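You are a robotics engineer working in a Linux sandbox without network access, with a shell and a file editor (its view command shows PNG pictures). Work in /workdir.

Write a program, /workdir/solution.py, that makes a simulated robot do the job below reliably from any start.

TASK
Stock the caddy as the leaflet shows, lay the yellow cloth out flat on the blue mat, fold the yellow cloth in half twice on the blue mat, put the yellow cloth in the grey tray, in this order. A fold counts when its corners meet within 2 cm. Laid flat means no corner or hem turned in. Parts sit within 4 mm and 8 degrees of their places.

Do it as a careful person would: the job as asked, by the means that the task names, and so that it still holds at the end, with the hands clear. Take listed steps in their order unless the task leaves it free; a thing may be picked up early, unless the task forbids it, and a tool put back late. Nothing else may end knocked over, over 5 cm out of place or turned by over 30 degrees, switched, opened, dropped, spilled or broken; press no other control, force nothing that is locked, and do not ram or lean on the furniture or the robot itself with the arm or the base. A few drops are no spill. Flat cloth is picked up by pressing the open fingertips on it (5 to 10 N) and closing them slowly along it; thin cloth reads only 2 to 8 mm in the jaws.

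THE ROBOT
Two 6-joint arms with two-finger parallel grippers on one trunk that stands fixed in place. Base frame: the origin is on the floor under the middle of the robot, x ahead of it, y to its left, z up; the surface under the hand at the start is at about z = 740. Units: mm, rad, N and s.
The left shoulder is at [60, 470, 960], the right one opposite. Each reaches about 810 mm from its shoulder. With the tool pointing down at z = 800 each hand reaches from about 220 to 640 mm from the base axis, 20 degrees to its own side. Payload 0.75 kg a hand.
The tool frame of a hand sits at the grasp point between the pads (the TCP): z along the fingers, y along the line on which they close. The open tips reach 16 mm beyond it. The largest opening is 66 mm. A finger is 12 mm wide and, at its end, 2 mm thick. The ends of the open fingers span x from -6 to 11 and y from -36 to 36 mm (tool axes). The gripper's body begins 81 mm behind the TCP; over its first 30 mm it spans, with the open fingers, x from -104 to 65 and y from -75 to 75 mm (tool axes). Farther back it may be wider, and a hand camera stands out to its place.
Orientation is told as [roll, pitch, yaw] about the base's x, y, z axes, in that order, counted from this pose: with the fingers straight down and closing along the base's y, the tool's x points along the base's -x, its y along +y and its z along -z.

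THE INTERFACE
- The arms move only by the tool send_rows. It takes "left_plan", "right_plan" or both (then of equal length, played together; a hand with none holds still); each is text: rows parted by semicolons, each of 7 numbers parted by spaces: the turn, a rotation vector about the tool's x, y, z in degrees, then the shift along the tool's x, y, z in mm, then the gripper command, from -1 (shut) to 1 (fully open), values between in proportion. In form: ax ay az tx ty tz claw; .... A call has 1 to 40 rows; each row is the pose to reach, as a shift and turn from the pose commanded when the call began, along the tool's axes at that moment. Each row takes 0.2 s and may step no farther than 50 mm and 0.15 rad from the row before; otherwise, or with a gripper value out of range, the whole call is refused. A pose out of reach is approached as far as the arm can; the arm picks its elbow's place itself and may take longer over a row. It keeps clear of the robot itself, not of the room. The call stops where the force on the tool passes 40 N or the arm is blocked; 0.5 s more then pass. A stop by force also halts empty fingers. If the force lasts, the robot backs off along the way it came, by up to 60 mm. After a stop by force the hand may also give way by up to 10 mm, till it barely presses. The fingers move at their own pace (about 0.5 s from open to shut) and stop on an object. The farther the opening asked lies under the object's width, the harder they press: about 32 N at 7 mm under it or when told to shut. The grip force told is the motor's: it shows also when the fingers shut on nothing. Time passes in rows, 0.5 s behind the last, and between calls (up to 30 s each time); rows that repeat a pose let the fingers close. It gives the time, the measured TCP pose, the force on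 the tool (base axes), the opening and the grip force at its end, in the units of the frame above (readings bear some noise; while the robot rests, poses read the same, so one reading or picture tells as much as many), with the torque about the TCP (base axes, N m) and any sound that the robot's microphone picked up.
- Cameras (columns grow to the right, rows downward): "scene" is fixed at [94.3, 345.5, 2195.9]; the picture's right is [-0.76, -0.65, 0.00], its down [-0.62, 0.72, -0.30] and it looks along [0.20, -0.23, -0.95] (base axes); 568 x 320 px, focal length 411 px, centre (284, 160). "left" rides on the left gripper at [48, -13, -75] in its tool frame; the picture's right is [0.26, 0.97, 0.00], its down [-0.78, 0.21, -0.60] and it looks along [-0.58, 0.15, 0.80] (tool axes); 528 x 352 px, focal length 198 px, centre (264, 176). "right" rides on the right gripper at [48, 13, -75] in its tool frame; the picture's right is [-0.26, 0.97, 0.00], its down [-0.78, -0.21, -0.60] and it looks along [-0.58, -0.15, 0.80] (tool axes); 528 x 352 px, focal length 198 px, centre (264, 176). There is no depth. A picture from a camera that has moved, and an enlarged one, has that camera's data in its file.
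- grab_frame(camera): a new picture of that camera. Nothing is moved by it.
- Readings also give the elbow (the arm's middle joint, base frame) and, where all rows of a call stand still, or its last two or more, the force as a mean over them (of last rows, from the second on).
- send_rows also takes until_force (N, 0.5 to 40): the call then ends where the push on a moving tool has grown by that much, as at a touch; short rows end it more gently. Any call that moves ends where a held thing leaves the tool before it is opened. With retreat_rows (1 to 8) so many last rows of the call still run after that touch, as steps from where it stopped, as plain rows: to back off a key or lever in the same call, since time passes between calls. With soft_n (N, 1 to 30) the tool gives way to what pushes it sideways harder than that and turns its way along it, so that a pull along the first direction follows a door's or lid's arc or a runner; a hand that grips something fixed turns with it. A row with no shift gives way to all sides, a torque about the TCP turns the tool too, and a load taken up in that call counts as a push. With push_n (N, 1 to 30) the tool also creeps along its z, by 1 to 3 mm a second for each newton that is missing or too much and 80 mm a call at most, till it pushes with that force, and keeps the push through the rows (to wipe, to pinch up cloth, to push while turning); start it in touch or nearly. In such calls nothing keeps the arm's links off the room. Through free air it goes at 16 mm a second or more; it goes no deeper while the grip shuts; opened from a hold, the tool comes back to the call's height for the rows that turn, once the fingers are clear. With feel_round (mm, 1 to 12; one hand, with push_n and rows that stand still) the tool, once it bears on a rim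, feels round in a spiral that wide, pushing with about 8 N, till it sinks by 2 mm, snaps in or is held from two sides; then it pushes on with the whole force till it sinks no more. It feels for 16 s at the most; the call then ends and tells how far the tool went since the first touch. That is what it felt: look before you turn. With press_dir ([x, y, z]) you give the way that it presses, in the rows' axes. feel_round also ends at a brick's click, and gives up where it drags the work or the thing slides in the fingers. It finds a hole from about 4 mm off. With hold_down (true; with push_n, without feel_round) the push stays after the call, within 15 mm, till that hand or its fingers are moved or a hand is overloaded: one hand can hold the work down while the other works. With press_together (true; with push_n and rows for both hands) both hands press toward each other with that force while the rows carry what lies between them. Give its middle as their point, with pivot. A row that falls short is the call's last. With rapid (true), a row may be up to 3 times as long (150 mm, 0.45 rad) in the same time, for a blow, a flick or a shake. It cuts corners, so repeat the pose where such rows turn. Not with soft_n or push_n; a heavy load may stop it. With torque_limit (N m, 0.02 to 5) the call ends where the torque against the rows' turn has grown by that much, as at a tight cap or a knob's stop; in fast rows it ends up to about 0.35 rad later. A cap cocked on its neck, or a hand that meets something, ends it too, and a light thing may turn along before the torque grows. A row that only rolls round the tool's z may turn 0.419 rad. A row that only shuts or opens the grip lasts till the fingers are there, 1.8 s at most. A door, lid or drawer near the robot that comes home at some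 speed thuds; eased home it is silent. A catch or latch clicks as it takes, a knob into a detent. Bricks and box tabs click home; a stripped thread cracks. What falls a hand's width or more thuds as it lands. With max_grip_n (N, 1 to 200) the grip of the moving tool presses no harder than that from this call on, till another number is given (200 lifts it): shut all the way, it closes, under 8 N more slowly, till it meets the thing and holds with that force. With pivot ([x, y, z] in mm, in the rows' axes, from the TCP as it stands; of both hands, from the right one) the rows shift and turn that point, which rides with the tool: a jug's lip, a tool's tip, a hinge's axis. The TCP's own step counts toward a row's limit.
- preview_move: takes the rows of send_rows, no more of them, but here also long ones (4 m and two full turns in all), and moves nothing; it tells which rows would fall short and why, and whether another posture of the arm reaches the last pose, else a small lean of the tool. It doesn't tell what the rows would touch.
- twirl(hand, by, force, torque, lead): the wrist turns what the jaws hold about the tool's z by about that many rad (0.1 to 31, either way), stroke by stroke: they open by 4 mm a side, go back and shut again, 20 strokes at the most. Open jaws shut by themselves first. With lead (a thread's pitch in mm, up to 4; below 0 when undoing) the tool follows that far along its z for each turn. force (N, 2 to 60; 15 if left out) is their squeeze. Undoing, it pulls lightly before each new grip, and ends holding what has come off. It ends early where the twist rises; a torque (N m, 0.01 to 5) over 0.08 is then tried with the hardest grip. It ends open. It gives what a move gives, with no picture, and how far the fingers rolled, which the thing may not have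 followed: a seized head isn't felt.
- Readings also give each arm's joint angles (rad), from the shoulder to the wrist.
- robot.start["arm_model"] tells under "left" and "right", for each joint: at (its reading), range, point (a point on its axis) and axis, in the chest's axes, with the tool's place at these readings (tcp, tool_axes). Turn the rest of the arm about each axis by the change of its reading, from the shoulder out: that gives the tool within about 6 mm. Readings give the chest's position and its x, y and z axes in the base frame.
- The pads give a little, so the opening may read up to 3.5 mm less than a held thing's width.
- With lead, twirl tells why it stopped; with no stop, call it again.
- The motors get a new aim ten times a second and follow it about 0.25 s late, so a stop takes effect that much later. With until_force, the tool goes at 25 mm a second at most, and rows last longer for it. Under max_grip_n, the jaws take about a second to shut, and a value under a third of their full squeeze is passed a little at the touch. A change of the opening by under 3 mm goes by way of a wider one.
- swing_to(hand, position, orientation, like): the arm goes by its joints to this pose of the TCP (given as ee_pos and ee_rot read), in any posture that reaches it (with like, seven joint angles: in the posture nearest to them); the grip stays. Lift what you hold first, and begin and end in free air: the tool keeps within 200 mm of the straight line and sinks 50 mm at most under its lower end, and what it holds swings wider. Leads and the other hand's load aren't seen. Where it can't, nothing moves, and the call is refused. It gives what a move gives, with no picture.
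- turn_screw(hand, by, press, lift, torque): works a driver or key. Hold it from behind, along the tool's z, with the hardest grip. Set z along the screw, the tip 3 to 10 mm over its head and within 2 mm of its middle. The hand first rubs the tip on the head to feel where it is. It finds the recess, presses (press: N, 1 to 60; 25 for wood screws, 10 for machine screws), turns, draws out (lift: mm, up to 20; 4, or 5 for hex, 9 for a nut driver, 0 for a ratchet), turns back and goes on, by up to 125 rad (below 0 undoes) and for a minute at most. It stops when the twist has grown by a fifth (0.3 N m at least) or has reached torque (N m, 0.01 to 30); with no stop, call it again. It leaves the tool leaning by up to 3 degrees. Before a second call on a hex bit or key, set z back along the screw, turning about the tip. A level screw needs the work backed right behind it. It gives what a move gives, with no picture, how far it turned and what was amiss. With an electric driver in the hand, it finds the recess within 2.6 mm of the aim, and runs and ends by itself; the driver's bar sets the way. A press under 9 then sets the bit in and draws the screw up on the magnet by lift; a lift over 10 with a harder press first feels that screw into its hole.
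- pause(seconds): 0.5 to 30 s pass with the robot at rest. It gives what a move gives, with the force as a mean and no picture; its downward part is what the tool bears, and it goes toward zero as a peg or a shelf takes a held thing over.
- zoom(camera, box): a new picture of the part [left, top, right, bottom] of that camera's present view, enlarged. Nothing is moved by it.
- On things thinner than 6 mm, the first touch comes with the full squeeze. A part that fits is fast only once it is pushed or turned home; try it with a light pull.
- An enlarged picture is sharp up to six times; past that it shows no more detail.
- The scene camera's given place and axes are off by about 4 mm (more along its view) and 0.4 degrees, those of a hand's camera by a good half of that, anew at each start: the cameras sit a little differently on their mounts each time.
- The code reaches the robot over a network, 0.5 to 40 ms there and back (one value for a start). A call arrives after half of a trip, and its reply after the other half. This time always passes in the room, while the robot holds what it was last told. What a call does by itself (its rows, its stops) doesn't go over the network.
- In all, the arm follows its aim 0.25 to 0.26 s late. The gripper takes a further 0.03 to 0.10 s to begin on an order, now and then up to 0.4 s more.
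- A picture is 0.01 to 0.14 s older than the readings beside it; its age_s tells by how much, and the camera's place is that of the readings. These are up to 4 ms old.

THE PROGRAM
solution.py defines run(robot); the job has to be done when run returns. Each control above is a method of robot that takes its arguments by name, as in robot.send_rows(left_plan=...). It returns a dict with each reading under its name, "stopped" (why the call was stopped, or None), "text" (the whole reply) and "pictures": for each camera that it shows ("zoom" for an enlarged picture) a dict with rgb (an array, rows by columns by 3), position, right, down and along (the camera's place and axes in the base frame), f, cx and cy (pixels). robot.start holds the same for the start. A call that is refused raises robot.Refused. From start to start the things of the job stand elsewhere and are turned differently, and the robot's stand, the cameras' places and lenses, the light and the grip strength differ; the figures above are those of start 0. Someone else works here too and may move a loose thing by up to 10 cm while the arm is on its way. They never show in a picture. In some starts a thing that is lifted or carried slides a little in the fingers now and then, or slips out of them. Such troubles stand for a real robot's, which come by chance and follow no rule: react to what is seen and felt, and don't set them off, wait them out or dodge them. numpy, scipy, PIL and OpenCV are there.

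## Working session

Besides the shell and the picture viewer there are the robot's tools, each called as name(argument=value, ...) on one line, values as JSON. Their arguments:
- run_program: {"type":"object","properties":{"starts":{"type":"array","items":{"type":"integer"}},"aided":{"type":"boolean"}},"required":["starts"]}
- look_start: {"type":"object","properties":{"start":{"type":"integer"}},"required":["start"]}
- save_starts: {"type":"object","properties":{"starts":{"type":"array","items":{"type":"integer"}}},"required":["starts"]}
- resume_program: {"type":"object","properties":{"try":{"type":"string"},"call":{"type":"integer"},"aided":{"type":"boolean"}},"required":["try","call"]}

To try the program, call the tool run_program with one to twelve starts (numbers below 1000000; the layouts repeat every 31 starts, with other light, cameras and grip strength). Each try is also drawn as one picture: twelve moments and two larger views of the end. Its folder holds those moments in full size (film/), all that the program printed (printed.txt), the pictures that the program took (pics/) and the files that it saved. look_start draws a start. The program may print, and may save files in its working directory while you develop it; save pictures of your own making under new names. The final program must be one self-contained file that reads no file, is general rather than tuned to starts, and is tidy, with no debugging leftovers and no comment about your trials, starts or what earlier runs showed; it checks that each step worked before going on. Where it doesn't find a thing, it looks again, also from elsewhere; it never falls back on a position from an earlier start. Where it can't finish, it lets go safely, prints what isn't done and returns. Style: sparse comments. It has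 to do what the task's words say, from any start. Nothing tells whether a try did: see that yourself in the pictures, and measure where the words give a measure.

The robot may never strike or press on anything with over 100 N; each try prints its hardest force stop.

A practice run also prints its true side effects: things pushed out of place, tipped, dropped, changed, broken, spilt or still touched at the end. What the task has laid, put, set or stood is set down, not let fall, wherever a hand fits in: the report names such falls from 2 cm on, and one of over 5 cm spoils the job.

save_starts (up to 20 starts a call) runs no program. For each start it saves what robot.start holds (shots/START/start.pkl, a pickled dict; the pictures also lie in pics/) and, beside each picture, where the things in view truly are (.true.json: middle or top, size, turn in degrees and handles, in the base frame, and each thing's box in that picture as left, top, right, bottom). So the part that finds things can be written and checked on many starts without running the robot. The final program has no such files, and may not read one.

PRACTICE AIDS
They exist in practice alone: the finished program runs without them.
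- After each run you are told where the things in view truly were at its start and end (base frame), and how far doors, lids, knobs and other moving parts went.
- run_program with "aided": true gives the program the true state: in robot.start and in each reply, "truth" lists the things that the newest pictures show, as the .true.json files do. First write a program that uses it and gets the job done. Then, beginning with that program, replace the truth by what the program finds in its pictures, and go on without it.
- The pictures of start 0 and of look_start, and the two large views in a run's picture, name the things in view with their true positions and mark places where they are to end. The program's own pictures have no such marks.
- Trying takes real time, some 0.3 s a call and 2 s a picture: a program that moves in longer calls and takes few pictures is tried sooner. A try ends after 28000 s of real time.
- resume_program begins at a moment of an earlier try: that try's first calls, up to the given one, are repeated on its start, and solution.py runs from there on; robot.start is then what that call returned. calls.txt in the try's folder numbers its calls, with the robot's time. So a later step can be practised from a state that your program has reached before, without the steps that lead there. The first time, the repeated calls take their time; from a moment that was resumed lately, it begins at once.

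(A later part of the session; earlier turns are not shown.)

View /workdir/v/a.png

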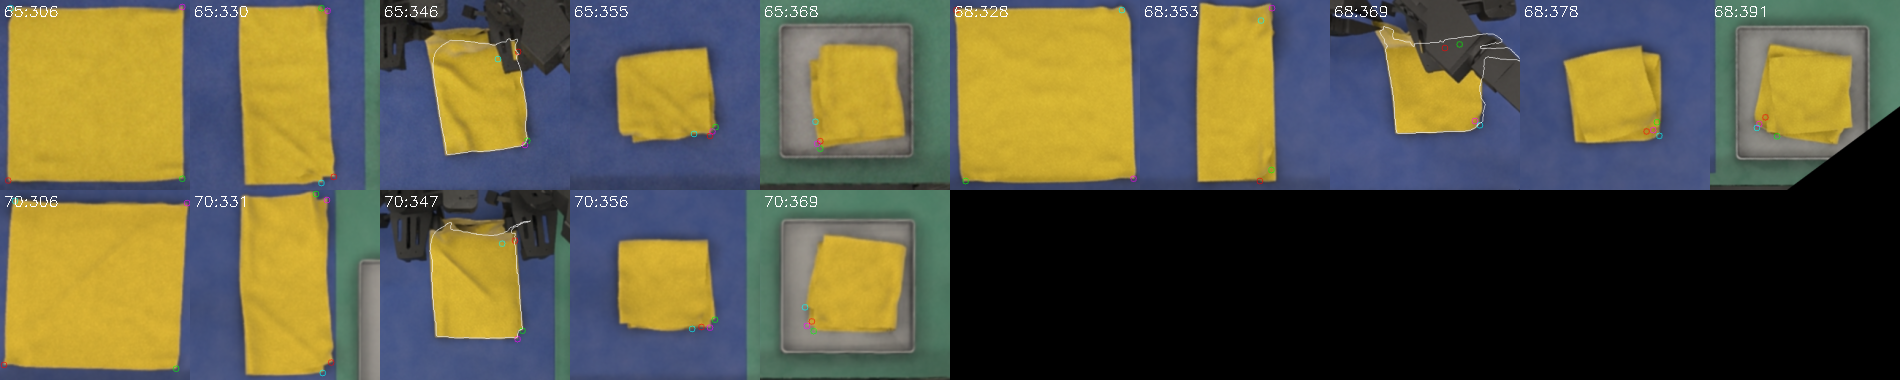

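```bash
cd /workdir && for s in 65 68 70; do awk '/===== flat /{f=1} /===== fold1/{f=0} f' runs/076_start$s/notes.txt | grep -e plan -e nipped -e 'up tips' -e ' mid ' -e corners -e 'end tips' -e cloth | cut -c1-170;  awk '/===== flat /{f=1} /end tips/{f=0} f' runs/076_start$s/notes.txt | grep steer | tail -1; done
```

```text
[306] plan 1.10 [('left', [267.0, 120.0], 0, 2, 38), ('right', [272.0, -134.0], 0, 2, 38)]
[313] nipped [6.5, 1.8] [[-1.0, 1.0, 4.0], [-0.0, -4.0, -1.0]] [0.048, -0.038]
[314] up tips [[269, 119, 767], [273, -134, 763]] C [[270, 137, 775], [273, -140, 764], [527, -151, 747], [515, 132, 747]]
[317] mid tips [[276, 39, 858], [531, 37, 858]] C [[256, 40, 865], [538, 36, 858], [557, -104, 754], [280, -123, 748]]
[320] corners [ 283.39 -123.39] None guess [[ 262. -101.] [ 545. -101.]]
[321] mid tips [[304, -35, 837], [556, -31, 840]] C [[284, -32, 844], [563, -30, 841], [561, -118, 754], [283, -115, 748]]
[324] corners [ 286.39 -114.59] None guess [[ 283. -123.] [ 567. -123.]]
[325] end tips [[308, -90, 767], [556, -94, 764]] C [[288, -88, 772], [561, -91, 766], [561, -121, 754], [282, -113, 748]]
[330] cloth [[ 291 -133  743] [ 566 -113  749] [ 562 -123  743] [ 281 -113  745]] 0.51 758.00 area 201.11 [ 22 275  12 281]
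[324] steer room [47, 60] apart 30.28 short [0, 0] end [[1, -14, -8], [19, 4, -30]]
[328] plan 5.63 [('left', [260.0, 99.0], -17, 16, 38), ('right', [264.0, -152.0], 0, 2, 38)]
[337] nipped [4.1, 8.2] [[-0.0, 0.0, 3.0], [-1.0, -0.0, 1.0]] [0.043, -0.04]
[338] up tips [[253, 108, 753], [255, -155, 754]] C [[512, 119, 749], [252, 106, 770], [255, -167, 765], [496, -156, 760]]
[341] mid tips [[276, 47, 835], [523, 34, 831]] C [[252, -77, 743], [283, 48, 850], [535, 29, 843], [513, -78, 743]]
[344] corners [ 254.52 -102.64] None guess [[ 261. -104.] [ 543. -104.]]
[345] mid tips [[272, -12, 829], [523, -13, 831]] C [[252, -77, 743], [277, -11, 844], [534, -10, 845], [513, -78, 743]]
[348] corners [ 254.01 -101.61] [532.44 -96.18] guess [[ 255. -103.] [ 537. -103.]]
[349] end tips [[272, -71, 773], [521, -71, 774]] C [[252, -78, 743], [277, -67, 787], [532, -66, 789], [514, -79, 743]]
[353] cloth [[252 -77 743] [270 -96 764] [534 -97 766] [514 -79 743]] 0.46 769.00 area 187.55 [262  33 264  35]
[348] steer room [20, 60] apart 28.81 short [0, 0] end [[26, -7, -6], [8, 6, -21]]
[306] plan 1.10 [('left', [272.0, 165.0], 0, 2, 38), ('right', [265.0, -82.0], 0, 2, 38)]
[314] nipped [3.1, 2.3] [[-0.0, 0.0, 3.0], [3.0, -1.0, 1.0]] [0.037, -0.04]
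[315] up tips [[266, 169, 763], [266, -81, 763]] C [[266, 176, 783], [266, -94, 761], [516, -111, 743], [514, 170, 746]]
[318] mid tips [[274, 39, 853], [526, 34, 856]] C [[265, 40, 873], [542, 36, 858], [561, -97, 756], [281, -111, 757]]
[321] corners [ 282.29 -111.29] None guess [[ 261. -105.] [ 538. -105.]]
[322] mid tips [[299, -23, 836], [548, -20, 840]] C [[290, -23, 856], [564, -11, 844], [564, -111, 756], [284, -102, 757]]
[325] corners [ 287.62 -106.82] None guess [[ 282. -111.] [ 559. -111.]]
[326] end tips [[305, -80, 777], [554, -80, 776]] C [[292, -80, 796], [570, -70, 779], [565, -114, 756], [284, -101, 757]]
[331] cloth [[ 300 -125  759] [ 575 -100  745] [ 565 -118  753] [ 283 -111  752]] 0.52 759.00 area 200.13 [ 23 276  22 282]
[325] steer room [43, 60] apart 29.68 short [0, 0] end [[1, -2, -11], [1, 6, -18]]
```

```bash
cd /workdir && cat build.sh && wc -l src/*.py | tail -40 && cat src/core.py src/vision.py
```

```text
#!/bin/bash
cd /workdir; cat src/core.py src/vision.py src/job.py src/stock.py src/cloth.py src/fold.py src/logger.py src/$1.py > solution.py; python3 -m py_compile solution.py; date
   490 src/cloth.py
   465 src/cloth_072.py
   386 src/core.py
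    27 src/core0.py
    20 src/exp1.py
     8 src/exp10.py
     9 src/exp11.py
    50 src/exp12.py
    16 src/exp13.py
    15 src/exp14.py
    11 src/exp15.py
    20 src/exp16.py
    11 src/exp17.py
    11 src/exp18.py
    17 src/exp19.py
    18 src/exp2.py
     6 src/exp3.py
    17 src/exp4.py
    16 src/exp5.py
    10 src/exp6.py
    45 src/exp7.py
    23 src/exp8.py
    33 src/exp9.py
    33 src/expl.py
    97 src/fold.py
   174 src/fold_072.py
   114 src/fold_old.py
   113 src/job.py
  1962 src/keep070.py
    83 src/logger.py
   212 src/stock.py
   523 src/vision.py
  5035 total
"""Stock the cleaning caddy, then spread, fold and tray the yellow cloth."""
import functools
import itertools
import re

import cv2
import numpy as np
from scipy.spatial import cKDTree
from scipy.spatial.transform import Rotation

HANDS = ('left', 'right')
UP = np.array([0., 0., 1.])
TABLE = 740.
MAT_TOP = TABLE + 2
OPEN = 66.
TIP = 16.


class Failed(Exception):
    pass


# ---------------------------------------------------------------- geometry

def norm(v):
    return np.linalg.norm(v, axis=-1)


def unit(v):
    v = np.asarray(v, float)
    return v / (norm(v)[..., None] + 1e-12)


def at(xy, z):
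    return np.array([xy[0], xy[1], z], float)


def heading(v):
    return np.arctan2(v[1], v[0])


def toward(angle):
    return np.array([np.cos(angle), np.sin(angle)])


def perp(v):
    return np.array([-v[1], v[0]])


def wrap(angle, period=2 * np.pi):
    return (angle + period / 2) % period - period / 2


def rot(x, y=None, z=None):
    return cv2.Rodrigues(np.array(x if y is None else [x, y, z], float))[0]


def rotvec(R):
    return Rotation.from_matrix(R).as_rotvec()


def pose(p=(0, 0, 0), R=np.eye(3)):
    T = np.eye(4)
    T[:3, :3], T[:3, 3] = R, p
    return T


def nudge(x):
    return pose(x[:3], rot(x[3:6]))


def inv(T):
    return pose(-T[:3, :3].T @ T[:3, 3], T[:3, :3].T)


def apply(T, X):
    return np.asarray(X, float) @ T[:3, :3].T + T[:3, 3]


def shifted(T, d):
    return pose(T[:3, 3] + d, T[:3, :3])


def drawn_back(T, distance):
    return shifted(T, -distance * T[:3, 2])


def blend(A, B, t):
    turn = rotvec(A[:3, :3].T @ B[:3, :3])
    return pose(A[:3, 3] + t * (B[:3, 3] - A[:3, 3]), A[:3, :3] @ rot(t * turn))


def resampled(poses, count):
    places = np.arange(1, count) * (len(poses) - 1) / count
    return [blend(poses[int(t)], poses[int(t) + 1], t % 1) for t in places] + poses[-1:]


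def leaning(p, yaw, lean):
    """Tool at p, its jaws closing level and across yaw, its fingers leaning toward yaw."""
    return pose(p, rot(0, 0, yaw) @ rot(0, -lean, 0) @ DOWN)


def tips(T):
    return T[:3, 3] + TIP * T[:3, 2]


def camera_pose(picture):
    axes = np.array([picture['right'], picture['down'], picture['along']]).T
    return pose(picture['position'], Rotation.from_matrix(axes).as_matrix())


# ---------------------------------------------------------------- arms

UPPER = np.array([59.55, 0., 300.])
FORE = 300.
WRIST = 199.8
FLANGE = np.array([[0., 0., 1.], [0., 1., 0.], [-1., 0., 0.]])
DOWN = np.diag([-1., 1., -1.])
REACH = 590.
STIFFNESS = np.array([43., 265., 227., 78., 37., 10.])
FRICTION = np.array([.002, .011, .008, .001, .003, .001])


def block(low, high, counts):
    """Points through a solid between two rectangles, each given as (z, x0, x1, y0, y1)."""
    u, v, w = (g.ravel() for g in np.meshgrid(*[np.linspace(0, 1, n) for n in counts]))
    z, x0, x1, y0, y1 = np.outer(low, 1 - w) + np.outer(high, w)
    return np.c_[x0 + u * (x1 - x0), y0 + v * (y1 - y0), z]


@functools.lru_cache(None)
def hand_shape(side, gap):
    """Convex pieces of a hand in its tool frame; the first two are the fingers' ends."""
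    g, cam = gap / 2, -13 if side == 'left' else 13
    end = block((TIP, -6, 6, g, g + 2), (-45, -29, 29, g + 5, g + 27), (4, 2, 7))
    root = block((-45, -29, 29, g + 5, g + 27), (-72, -24, 24, g + 5, g + 28), (4, 2, 3))
    return [end, end * [1, -1, 1], root, root * [1, -1, 1],
            block((-72, -22, 22, -75, 75), (-97, -22, 22, -75, 75), (4, 11, 2)),
            block((-73, 22, 66, cam - 11, cam + 11), (-96, 22, 66, cam - 11, cam + 11), (4, 3, 2)),
            block((-103, -105, -28, -24, 24), (-148, -105, -28, -24, 24), (6, 4, 3)),
            block((-97, -30, 30, -28, 28), (-225, -30, 30, -32, 32), (3, 3, 6))]


class Arm:
    """Kinematics of one arm, as its motors read it and as it truly stands."""

    def __init__(self, side, model, chest):
        self.side = side
        self.shoulder = np.array(model['point'][1]) + np.round(chest)
        self.limits = np.delete(np.array(model['range']), 2, 0)
        self.error = np.zeros(21)
        self.mount = None
        self.read = self.aim = self.goal = None
        self.gap = self.opening = OPEN
        self.way = np.zeros(6)
        self.trim = np.zeros(6)

    def elbow(self, q):
        return self.shoulder + rot(0, 0, q[0]) @ rot(0, q[1], 0) @ UPPER

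    def forward(self, q):
        R = rot(0, 0, q[0]) @ rot(0, q[1], 0)
        p = self.shoulder + R @ UPPER
        R = R @ rot(0, q[2] - np.pi / 2, 0) @ rot(q[3], 0, 0)
        p = p + R[:, 0] * FORE
        R = R @ rot(0, q[4], 0) @ rot(q[5], 0, 0)
        return pose(p + R[:, 0] * WRIST, R @ FLANGE)

    def joints(self, T):
        w = T[:3, 3] - WRIST * T[:3, 2] - self.shoulder
        upper = norm(UPPER)
        d = np.clip(norm(w), 50, upper + FORE - 1)
        slope = np.arctan2(norm(w[:2]), w[2])
        a = slope - np.arccos((upper ** 2 + d * d - FORE ** 2) / (2 * upper * d))
        b = slope + np.arccos((FORE ** 2 + d * d - upper ** 2) / (2 * FORE * d))
        a -= np.arctan2(UPPER[0], UPPER[2])
        M = (rot(0, 0, heading(w)) @ rot(0, b - np.pi / 2, 0)).T @ T[:3, :3] @ FLANGE.T
        return np.array([heading(w), a, b - a, np.arctan2(M[1, 0], -M[2, 0]),
                         np.arccos(np.clip(M[0, 0], -1, 1)), np.arctan2(M[0, 1], M[0, 2])])

    def reaches(self, T, spare=0.):
        q = self.joints(T)
        return (norm(T[:3, 3] - WRIST * T[:3, 2] - self.shoulder) < REACH + 3 - spare
                and q[4] > .15 and abs(q[3]) < 1.9
                and (q > self.limits[:, 0] + .15).all() and (q < self.limits[:, 1] - .15).all())

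    def true_pose(self, q, error=None):
        e = self.error if error is None else error
        base = pose(self.shoulder) @ nudge(e[6:12]) @ pose(-self.shoulder)
        bend = e[12:15] * np.sin([q[1] + .2, q[1] + q[2], q[1] + q[2] + q[4]])
        return base @ self.forward(q + e[:6] + [0, bend[0], bend[1], 0, bend[2], 0])

    def camera_on_tool(self, error=None):
        e = self.error if error is None else error
        return self.mount @ nudge(e[15:21])

    def joints_for(self, T):
        guess = T
        for _ in range(4):
            q = self.joints(guess)
            guess = self.forward(q) @ inv(self.true_pose(q)) @ T
        return self.joints(guess)

    @property
    def q(self):
        return self.joints(self.read)

    @property
    def tool(self):
        return self.true_pose(self.q)

    def shape(self, T, gap, links=4):
        """Convex pieces of the hand and of so many links behind it, in the base frame."""
        q = self.joints(T)
        pieces = [apply(T, piece) for piece in hand_shape(self.side, round(gap))]
        chain = [T[:3, 3] - WRIST * T[:3, 2], self.elbow(q),
                 self.shoulder + rot(0, 0, q[0]) @ rot(0, q[1], 0) @ (UPPER * UP),
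                 self.shoulder, at(self.shoulder, TABLE + 60)]
        for a, b, r in zip(chain, chain[1:], (32, 45, 35, 75)[:links]):
            along, across = unit(b - a), at(perp(toward(q[0])), 0)
            frame = pose(a, np.c_[np.cross(across, along), across, along])
            pieces.append(apply(frame, block((-20, -r, r, -r - 14, r + 14),
                                             (norm(b - a) + 20, -r, r, -r - 14, r + 14), (2, 3, 7))))
        return pieces

    def lead(self, q, way):
        """How far the motors must aim past q to beat gravity and friction."""
        out = np.sin(q[1] + .2)
        sag = np.array([0, -.007 - .016 * out, -.008 * np.sin(q[1] + q[2]), 0, 0, 0])
        return sag + way * FRICTION * [1, .5 + out, 1, 1, 1, 1] + self.trim

    def bend_for(self, q, force):
        """How far the motors must aim past q for the fingertips to press down with this force."""
        rise = np.array([tips(self.forward(q + d))[2] for d in np.eye(6) * 1e-3]) - tips(self.forward(q))[2]
        return -force * rise / STIFFNESS

    @property
    def grips(self):
        return self.gap > self.opening + .5

    def bearing(self, p):
        return heading(np.asarray(p)[:2] - self.shoulder[:2])

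    def pointing(self, p, yaw=None, lean=0., length=WRIST):
        """Tool at p, fingers down, leaning outward by at least `lean` and as far as reach needs."""
        b = self.bearing(p)
        R = rot(0, 0, b if yaw is None else yaw) @ DOWN
        axis = at(-perp(toward(b)), 0)
        while lean < 1.2 and norm(p - length * (rot(lean * axis) @ R)[:, 2] - self.shoulder) > REACH:
            lean += .01
        return pose(p, rot(lean * axis) @ R)

    def tips_at(self, p, yaw=None, lean=0.):
        """As pointing, for the point between the fingertips."""
        T = self.pointing(p, yaw, lean, WRIST + TIP)
        return shifted(T, -TIP * T[:3, 2])

    def route(self, A, B):
        """A straight way from A to B on which the wrist stays within its range."""
        qa, qb = self.joints(A), self.joints(B)
        n = int(max(norm(B[:3, 3] - A[:3, 3]) / 40, abs(qb - qa).max() / .22)) + 1
        return [self.within_reach(pose(blend(A, B, t)[:3, 3], self.forward(qa + t * (qb - qa))[:3, :3]))
                for t in np.arange(1, n) / n] + [B]

    def within_reach(self, T):
        w = T[:3, 3] - WRIST * T[:3, 2] - self.shoulder
        return shifted(T, -unit(w * [1, 1, 0]) * max(0, norm(w) - REACH))


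class Body:
    """The robot's controls in terms of true tool poses."""

    def __init__(self, robot):
        self.robot = robot
        start = robot.start
        self.arms = {h: Arm(h, start['arm_model'][h], start['chest position']) for h in HANDS}
        self.left, self.right = self.arms['left'], self.arms['right']
        self.take(start)
        for arm in self.arms.values():
            arm.aim = arm.goal = arm.read
            arm.mount = inv(arm.read) @ camera_pose(start['pictures'][arm.side])

    def take(self, reply):
        self.reply = reply
        for h, arm in self.arms.items():
            R = Rotation.from_euler('xyz', reply[h + '_ee_rot']).as_matrix() @ DOWN
            arm.read = pose(reply[h + '_ee_pos'], R)
            arm.gap = reply[h + '_finger_gap']
            arm.force = np.array(reply.get(h + '_mean force', reply[h + '_contact_force']))

    def swing(self, arm, T):
        q = arm.joints_for(T)
        arm.way = np.sign(q - arm.q)
        arm.trim[:] = 0
        aim = arm.forward(q + arm.lead(q, arm.way))
        sign = -1 if arm.side == 'left' else 1
        self.take(self.robot.swing_to(
            hand=arm.side, position=aim[:3, 3].tolist(),
            orientation=Rotation.from_matrix(aim[:3, :3] @ DOWN).as_euler('xyz').tolist(),
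            like=np.insert(q * [sign, 1, 1, sign, 1, sign], 2, 0).tolist()))
        arm.aim, arm.goal = aim, T

    def play(self, rows, rapid=False):
        """rows: for each arm a list of (aimed pose, opening). True if all of them ran."""
        gripping = [arm for arm in rows if arm.grips and rows[arm][-1][1] <= arm.opening]
        while all(rows.values()):
            rows, plans = self.within_limits(rows, 3 if rapid else 1), {'rapid': True} if rapid else {}
            for arm, steps in rows.items():
                lines = []
                for T, opening in steps[:40]:
                    D = inv(arm.aim) @ T
                    numbers = [*np.degrees(rotvec(D[:3, :3])), *D[:3, 3], 2 * opening / OPEN - 1]
                    lines.append(' '.join('%.3f' % v for v in numbers))
                plans[arm.side + '_plan'] = '; '.join(lines)
            self.take(self.robot.send_rows(**plans))
            slip = re.search(r'row (\d+).*left the tool', self.reply['stopped'] or '')
            done = int(slip[1]) if slip else 40
            for arm, steps in rows.items():
                arm.aim, arm.opening = steps[:done][-1]
            if self.reply['stopped'] or 'out of reach' in self.reply['text']:
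                for arm in rows:
                    arm.aim = arm.read
                if not (slip and all(arm.grips for arm in gripping)):
                    for arm in rows:
                        arm.goal = arm.tool
                    return False
            rows = {arm: steps[done:] for arm, steps in rows.items()}
        return True

    def follow(self, paths, speed=150., opening=None, rest=0):
        """Lead the arms together through their lists of poses."""
        count = max(len(path) for path in paths.values())
        paths = {arm: resampled([arm.goal, *path], count) for arm, path in paths.items()}
        rows = {arm: [] for arm in paths}
        last = {arm: (arm.goal, arm.q) for arm in paths}
        for k in range(count):
            moves = [inv(last[arm][0]) @ path[k] for arm, path in paths.items()]
            n = max(max(norm(D[:3, 3]) / (.2 * speed), norm(rotvec(D[:3, :3])) / .12) for D in moves)
            n = max(1, int(np.ceil(n)))
            for arm, path in paths.items():
                begin, before = last[arm]
                for i in range(1, n + 1):
                    q = arm.joints_for(blend(begin, path[k], i / n))
                    arm.way = np.clip(arm.way + (q - before) / .003, -1, 1)
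                    rows[arm].append(arm.forward(q + arm.lead(q, arm.way)))
                    before = q
                last[arm] = path[k], before
        for arm, aims in rows.items():
            arm.goal = paths[arm][-1]
            rows[arm] = [(T, arm.opening if opening is None else opening) for T in aims + aims[-1:] * rest]
        return self.play(rows)

    @staticmethod
    def within_limits(rows, scale):
        fine = {arm: [(arm.aim, arm.opening)] for arm in rows}
        for row in zip(*rows.values()):
            steps = [inv(fine[arm][-1][0]) @ T for arm, (T, _) in zip(rows, row)]
            n = 1 + int(max(max(norm(D[:3, 3]) / 49, norm(rotvec(D[:3, :3])) / .145) for D in steps) / scale)
            for arm, (T, opening) in zip(rows, row):
                begin = fine[arm][-1][0]
                fine[arm] += [(blend(begin, T, i / n), opening) for i in range(1, n + 1)]
        return {arm: steps[1:] for arm, steps in fine.items()}

    def move(self, arm, *poses, **options):
        return self.follow({arm: poses}, **options)

    def correct(self, *arms, share=1.):
< truncated lines 404-668 >
...ck([self.face([0], [8]), self.face(across, [8]), self.face([-203, 203], [40, 80, 120])]), PALE),
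                (np.vstack([self.face(across, [0]) - [9, 0, 0], self.face([-222, 222], [3, 25, 50])]), ANY & ~PALE)]

    def distance(self, X):
        slope = unit([self.HEIGHT, self.HALF[0]])
        d = np.c_[(abs(X[:, 0]) - self.HALF[0]) * slope[0] + X[:, 2] * slope[1],
                  abs(X[:, 1]) - self.HALF[1], X[:, 2] - self.HEIGHT]
        return norm(np.maximum(d, 0)) + np.minimum(d.max(1), 0) - 8


class Part(Thing):
    """A container, given by its profile of (height, radius), and its hole in the caddy."""
    grid, least, enough, lenience = 3., .3, 20, .45
    slack = (7, 7, .3, .002, .002, 1e-4)

    def __init__(self, name, profile, cap_from, colour, cap_colour, grip_at, hole, bore):
        super().__init__(name)
        self.levels, self.radii = np.array(profile, float).T
        self.radius, self.height = self.radii[0], self.levels[-1]
        self.cap_from, self.colour, self.cap_colour = cap_from, colour, cap_colour
        self.grip_at, self.hole, self.bore = grip_at, np.array(hole, float), bore

    def radius_at(self, z):
        return np.interp(z, self.levels, self.radii)

    def probes(self):
        r, heights = self.radius, self.levels[1] * np.array([.14, .3, .92])
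        return [(np.array([[r * np.cos(a), r * np.sin(a), z] for z in heights for a in (0, -.5, .5)]), self.colour),
                (np.array([[0, s * (r + 7), z] for z in heights for s in (-1, 1)] + [[r + 8, 0, 0]]), ANY & ~self.colour),
                (np.array([[0, s * self.radii[-1] / 2, self.height - 5] for s in (-1, 0, 1)]), self.cap_colour)]

    def hull(self, margin=0.):
        return np.vstack([ring(8) * (self.radius + margin) + z * UP
                          for z in np.linspace(-margin, self.height + margin, 4)])

    def crosses(self, eye, X, before):
        """Whether the sight lines to X meet the part, before X or anywhere."""
        d = X - eye
        middle = (at((0, 0), self.height / 2) - eye) @ d.T / norm(d) ** 2
        t = middle[:, None] + np.linspace(-.6, .6, 101) * self.height / norm(d)[:, None]
        P = eye + t[..., None] * d[:, None]
        inside = (P[..., 2] > 0) & (P[..., 2] < self.height) & (norm(P[..., :2]) < self.radius_at(P[..., 2]))
        return (inside & ((t < 1) | (not before))).any(1)

    def hides(self, eye, X):
        return self.crosses(eye, X, True)

    def edges(self, eye):
        sets = []
        z = np.arange(2, self.height - 1, 3.)
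        r = self.radius_at(z)
        straight = abs(self.radius_at(z + 1.5) - self.radius_at(z - 1.5)) < .05
        z, r = z[straight], r[straight]
        for side in (-1, 1):
            out = np.c_[toward(heading(eye) + side * np.arccos(np.minimum(r / norm(eye[:2]), 1))).T, 0 * z]
            sets.append((out * r[:, None] + np.outer(z, UP), out, 0 * out + UP))
        for z, r in zip(self.levels, self.radii):
            out = ring(48 if z == 0 else 28)
            sets.append((out * r + z * UP, out, np.cross(UP, out)))
        X, out, along = (np.vstack(v) for v in zip(*sets))
        on = ~self.crosses(eye, X + .6 * out, False)
        colour = np.where(X[:, 2] > self.cap_from, self.cap_colour, self.colour)
        sets = [edge_set(X[on], out[on], colour[on], ANY & ~colour[on], along[on])]
        if not self.colour & self.cap_colour:
            out = ring(28)
            X = out * self.radius_at(self.cap_from + .2) + self.cap_from * UP
            on = (unit(eye - X) * out).sum(1) > .15
            sets.append(edge_set(X[on], UP, self.colour, self.cap_colour, np.cross(UP, out[on])))
        return sets

    def distance(self, X):
        d = np.stack([norm(X[:, :2])[:, None] - self.radii[1:], X[:, 2:] - self.levels[1:]], -1)
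        return (norm(np.maximum(d, 0)) + np.minimum(d.max(-1), 0)).min(1)


def leaflet_parts():
    """The parts in the leaflet's order."""
    return [
        Part('alcohol dispenser', [(0, 26), (69, 26), (78, 17), (84, 17), (98, 21)], 78, PALE, PALE | DARK, 60, (-60, 26.4), 26.6),
        Part('flux remover can', [(0, 21), (98, 21.2), (120, 20.8), (125, 15.5)], 98, RED, DARK, 84, (7, 28), 21.6),
        Part('lacquer bottle', [(0, 19), (66, 19), (74, 13.3), (92, 13.3)], 74, BLUE, PALE, 60, (66, 28), 19.6),
        Part('swab tube', [(0, 16.5), (91, 16.5), (91.1, 17.2), (104, 17)], 91, YELLOW, PALE, 78, (-60, -36.6), 17.1),
        Part('flux bottle', [(0, 13.5), (64, 13.5), (73, 7.5), (88, 7.5), (100, 2.5)], 73, BROWN, DARK, 58, (7, -35), 14.1),
        Part('solder tube', [(0, 10.5), (68, 10.5), (68.1, 11.2), (80, 11)], 68, GREEN, PALE | DARK, 60, (66, -35), 11.1)]


# ---------------------------------------------------------------- what stands where

SCENE, SHAKE = slice(0, 6), slice(6, 12)
ARM = {'left': slice(12, 33), 'right': slice(33, 54)}
ARM_SPREAD = [.02, .012, .012, .045, .035, .05] + [4] * 3 + [.005] * 3 + [.004] * 3 + [1.8] * 3 + [.004] * 3
PLINTH = 178., 845.
WORK_AREA = (200, 900), (-640, 680)


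class World:
    """One Kalman filter over the places of things and the errors of arms and cameras."""

    def __init__(self, body):
        self.body, self.gains = body, {}
        self.parts = leaflet_parts()
        self.caddy = Caddy(self.parts)
        self.mat = Slab('blue mat', (390, 390, 2), MAT, BENCH, np.pi / 2)
        self.tray = Tray()
        self.leaflet = Leaflet('leaflet')
        self.things = [self.mat, self.tray, self.leaflet, self.caddy] + self.parts
        self.x = np.zeros(54 + 6 * len(self.things))
        self.P = np.eye(len(self.x))
        self.forget(SCENE, [4, 4, 8, .007, .007, .007])
        for k, thing in enumerate(self.things):
            thing.world, thing.slot = self, slice(54 + 6 * k, 60 + 6 * k)
        for side, arm in body.arms.items():
            arm.error = self.x[ARM[side]]
            self.forget(ARM[side], ARM_SPREAD)
            self.tie_fingertips(arm)

    def forget(self, slot, spread):
        self.x[slot] = self.P[slot, :] = self.P[:, slot] = 0
        self.loosen(slot, spread)

    def loosen(self, slot, spread):
        self.P[slot, slot] += np.diag(np.square(spread))

    def put(self, thing, T, spread=None, holder=None):
        thing.base, thing.holder = T, holder
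        self.forget(thing.slot, thing.slack if spread is None else spread)

    def tie_fingertips(self, arm):
        """However the joints err, the fingertips lie within some millimetres of their reading."""
        slot = ARM[arm.side]
        q = arm.joints(arm.pointing(at((420, arm.shoulder[1] / 3), TABLE + 100)))
        H = np.array([arm.true_pose(q, e)[:3, 3] - arm.forward(q)[:3, 3] for e in np.eye(21) * 1e-4]).T / 1e-4
        P = self.P[slot, slot]
        P -= P @ H.T @ np.linalg.solve(H @ P @ H.T + 25 * np.eye(3), H @ P)

    def look(self, camera):
        return View(self, camera, self.body.robot.grab_frame(camera=camera)['pictures'][camera])

    def zoom(self, camera, points):
        """An enlarged picture that holds these points."""
        arm, whole = self.body.arms.get(camera), self.body.robot.start['pictures'][camera]
        C = arm.tool @ arm.camera_on_tool() if arm else camera_pose(whole) @ nudge(self.x[SCENE])
        size = np.array(whole['rgb'].shape[1::-1])
        X = apply(inv(C), points)
        uv = np.clip(X[:, :2] / np.maximum(X[:, 2:], 1) * whole['f'] + size / 2, 0, size)
        half = size / 2 * max((np.ptp(uv, axis=0) / size).max(), 1 / 6)
        if half[0] > .45 * size[0]:
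            return self.look(camera)
        middle = np.clip((uv.min(0) + uv.max(0)) / 2, half, size - half)
        box = [int(round(v)) for v in (*(middle - half), *(middle + half))]
        return View(self, camera, self.body.robot.zoom(camera=camera, box=box)['pictures']['zoom'])

    def ground(self, xy):
        for slab, top in ((self.tray, TABLE + Tray.FLOOR), (self.mat, MAT_TOP)):
            if slab.base is not None and slab.beyond(xy) < 0:
                return top
        return TABLE

    def rate(self, thing, views, xy, yaw):
        """How well the thing, standing at each of these places, explains the views."""
        groups = thing.probes()
        hits, shown = np.zeros((2, len(groups), len(xy)))
        bonus = 0.
        for view in views:
            angle = heading((view.pose()[:2, 3] - xy).T) if isinstance(thing, Part) else yaw
            c, s = np.cos(angle)[:, None], np.sin(angle)[:, None]

            def place(X):
                return view.project(np.stack([xy[:, :1] + c * X[:, 0] - s * X[:, 1],
                                              xy[:, 1:] + s * X[:, 0] + c * X[:, 1], TABLE + X[:, 2] + 0 * c], -1))
            weight = np.minimum(norm(np.ptp(place(groups[0][0][::3]), axis=1)) / 14, 1) ** 2
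            for k, (X, colour) in enumerate(groups):
                classes = view.read(view.classes, place(X))
                hits[k] += weight * (classes & colour > 0).mean(1)
                shown[k] += weight * (classes > 0).mean(1)
            bonus = bonus + thing.bonus(view, place)
        share = hits / (shown + .08)
        share[2:] = .5 + .5 * share[2:]
        return share.prod(0) * (1 + bonus / (shown[0] + .08))

    def gone(self, thing, views):
        """Whether the views show bare bench where the thing stood."""
        X = apply(thing.pose, thing.hull() * [.6, .6, .8])
        classes = np.hstack([view.read(view.classes, view.project(X)) for view in views])
        return (classes & GROUND > 0).sum() > .35 * (classes > 0).sum() + 2

    def search(self, thing, views, near=None, within=150.):
        """Put the thing where the views show it best; False if they do not show it."""
        xy = np.stack(np.meshgrid(*[np.arange(*r, thing.grid) for r in WORK_AREA]), -1).reshape(-1, 2)
        if near is not None:
            xy = xy[norm(xy - near) < within]
        if isinstance(thing, (Part, Caddy)):
            xy = xy[norm(xy - self.body.left.shoulder[:2]) < 830]
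        for other in self.things[1:3]:
            if other.base is not None and other is not thing:
                xy = xy[other.distance(apply(inv(other.pose), np.c_[xy, np.full(len(xy), TABLE)])) > 0]
        X, colour = thing.probes()[0]
        if not isinstance(thing, Leaflet):
            X = X[::3] * UP if isinstance(thing, Part) else ring(8) * (thing.half.min() - 12) + X[0]
        X = np.c_[xy, np.full(len(xy), TABLE)][:, None] + X[:9]
        classes = np.hstack([view.read(view.classes, view.project(X)) for view in views])
        xy = xy[(classes & colour > 0).sum(1) > (.6 if isinstance(thing, Slab) else .25) * (classes > 0).sum(1) + .5]
        if not len(xy):
            return False
        scores = np.array([self.rate(thing, views, xy, np.full(len(xy), yaw)) for yaw in thing.yaws])
        turn, spot = np.unravel_index(scores.argmax(), scores.shape)
        note('search', thing.name, xy[spot], np.degrees(thing.yaws[turn]), scores.max(), len(xy))
        if scores.max() < thing.least:
            return False
        z = self.ground(xy[spot]) if isinstance(thing, Part) else TABLE
        self.put(thing, pose(at(xy[spot], z), rot(0, 0, thing.yaws[turn])))
        return True

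    def seen_from(self, view, thing, x):
        """The thing's pose in the camera's frame under the state x."""
        T = thing.local(x)
        if thing.holder is view.arm is not None:
            return inv(view.arm.camera_on_tool(x[ARM[view.arm.side]])) @ T
        return inv(view.pose(x) @ nudge(x[SHAKE])) @ T

    def visible_edges(self, view, thing, T):
        eye = inv(T)[:3, 3]
        X, along, out, inner, outer = (np.concatenate(v) for v in zip(*thing.edges(eye)))
        uv = view.pixels(apply(T, X))
        normal = unit((view.pixels(apply(T, X + .1 * along)) - uv)[:, ::-1] * [1, -1])
        normal *= np.sign(((view.pixels(apply(T, X + .1 * out)) - uv) * normal).sum(1))[:, None]
        shown = (view.read(view.classes, uv + 3 * normal) > 0) & (view.read(view.classes, uv - 3 * normal) > 0)
        shown &= apply(T, X)[:, 2] > 20
        for other in [self.caddy] + self.parts:
            if other is not thing and other.base is not None:
                into = inv(other.pose) @ thing.pose
                shown &= ~other.hides(apply(into, eye), apply(into, X))
        return X[shown], uv[shown], normal[shown], inner[shown], outer[shown]

    def fit(self, view, thing, least=.5):
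        """Match the thing's edges and learn from them. None if too little of it shows."""
        self.forget(SHAKE, [.25] * 3 + [.0008] * 3)
        x, L = self.x.copy(), np.linalg.cholesky(self.P + 1e-12 * np.eye(len(self.x)))
        used = np.r_[SHAKE, thing.slot, ARM[view.arm.side] if view.arm else SCENE]
        for shrink in (1, .5, .2, 0):
            T = self.seen_from(view, thing, x)
            X, uv, normal, inner, outer = self.visible_edges(view, thing, T)
            if len(X) < thing.enough:
                return None
            H = np.zeros((len(X), len(x)))
            for k in used:
                moved = self.seen_from(view, thing, x + 1e-5 * (np.arange(len(x)) == k))
                H[:, k] = ((view.pixels(apply(moved, X)) - uv) * normal).sum(1) / 1e-5
            A = H @ L
            blur = np.hypot(.6, .3 * view.f / np.median(apply(T, X)[:, 2]))
            reach = np.minimum(2.5 * norm(A), 45) * shrink + 3.5 * blur
            offset, found = view.find_edges(uv, normal, reach, inner, outer, thing.lenience)
            target, miss = offset + H @ (x - self.x), offset
            for scale in np.geomspace(reach.max() / 2, blur, 8):
                weight = found / (1 + (miss / scale / 1.5) ** 2) ** 2 / max(blur, scale / 2) ** 2 * min(1, 40 / len(X))
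                info = np.eye(len(x)) + A.T @ (A * weight[:, None])
                y = np.linalg.solve(info, A.T @ (weight * target))
                miss = target - A @ y
            x = self.x + L @ y
        good = found & (abs(miss) < 2.2 * blur)
        note('fit', thing.name, view.arm.side if view.arm else 'scene', good.sum(), '/', len(X), 'rms', float(np.sqrt(np.mean(miss[good] ** 2))) if good.any() else 0, 'y', norm(y), 'd', (x - self.x)[thing.slot] * [1, 1, 1, 57, 57, 57])
        self.debug = uv + normal * (offset - miss)[:, None], good; snap(view, self, thing.name)  # DEV
        if good.mean() < least or norm(y) > 7:
            return False
        self.x[:] = x
        P = L @ np.linalg.solve(info, L.T)
        self.P = (P + P.T) / 2
        return True

    def clearance(self, X, ignore=()):
        """The least distance from these points to anything that stands on the bench."""
        least = min(60., np.maximum(X[:, 0] - PLINTH[0], X[:, 2] - PLINTH[1]).min())
        for thing in self.things[1:]:
            if thing.base is not None and thing not in ignore and not thing.holder:
                local = apply(inv(thing.pose), X)
                local = local[norm(local[:, :2]) < thing.radius + least]
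                least = thing.distance(local).min(initial=least)
        return least
```

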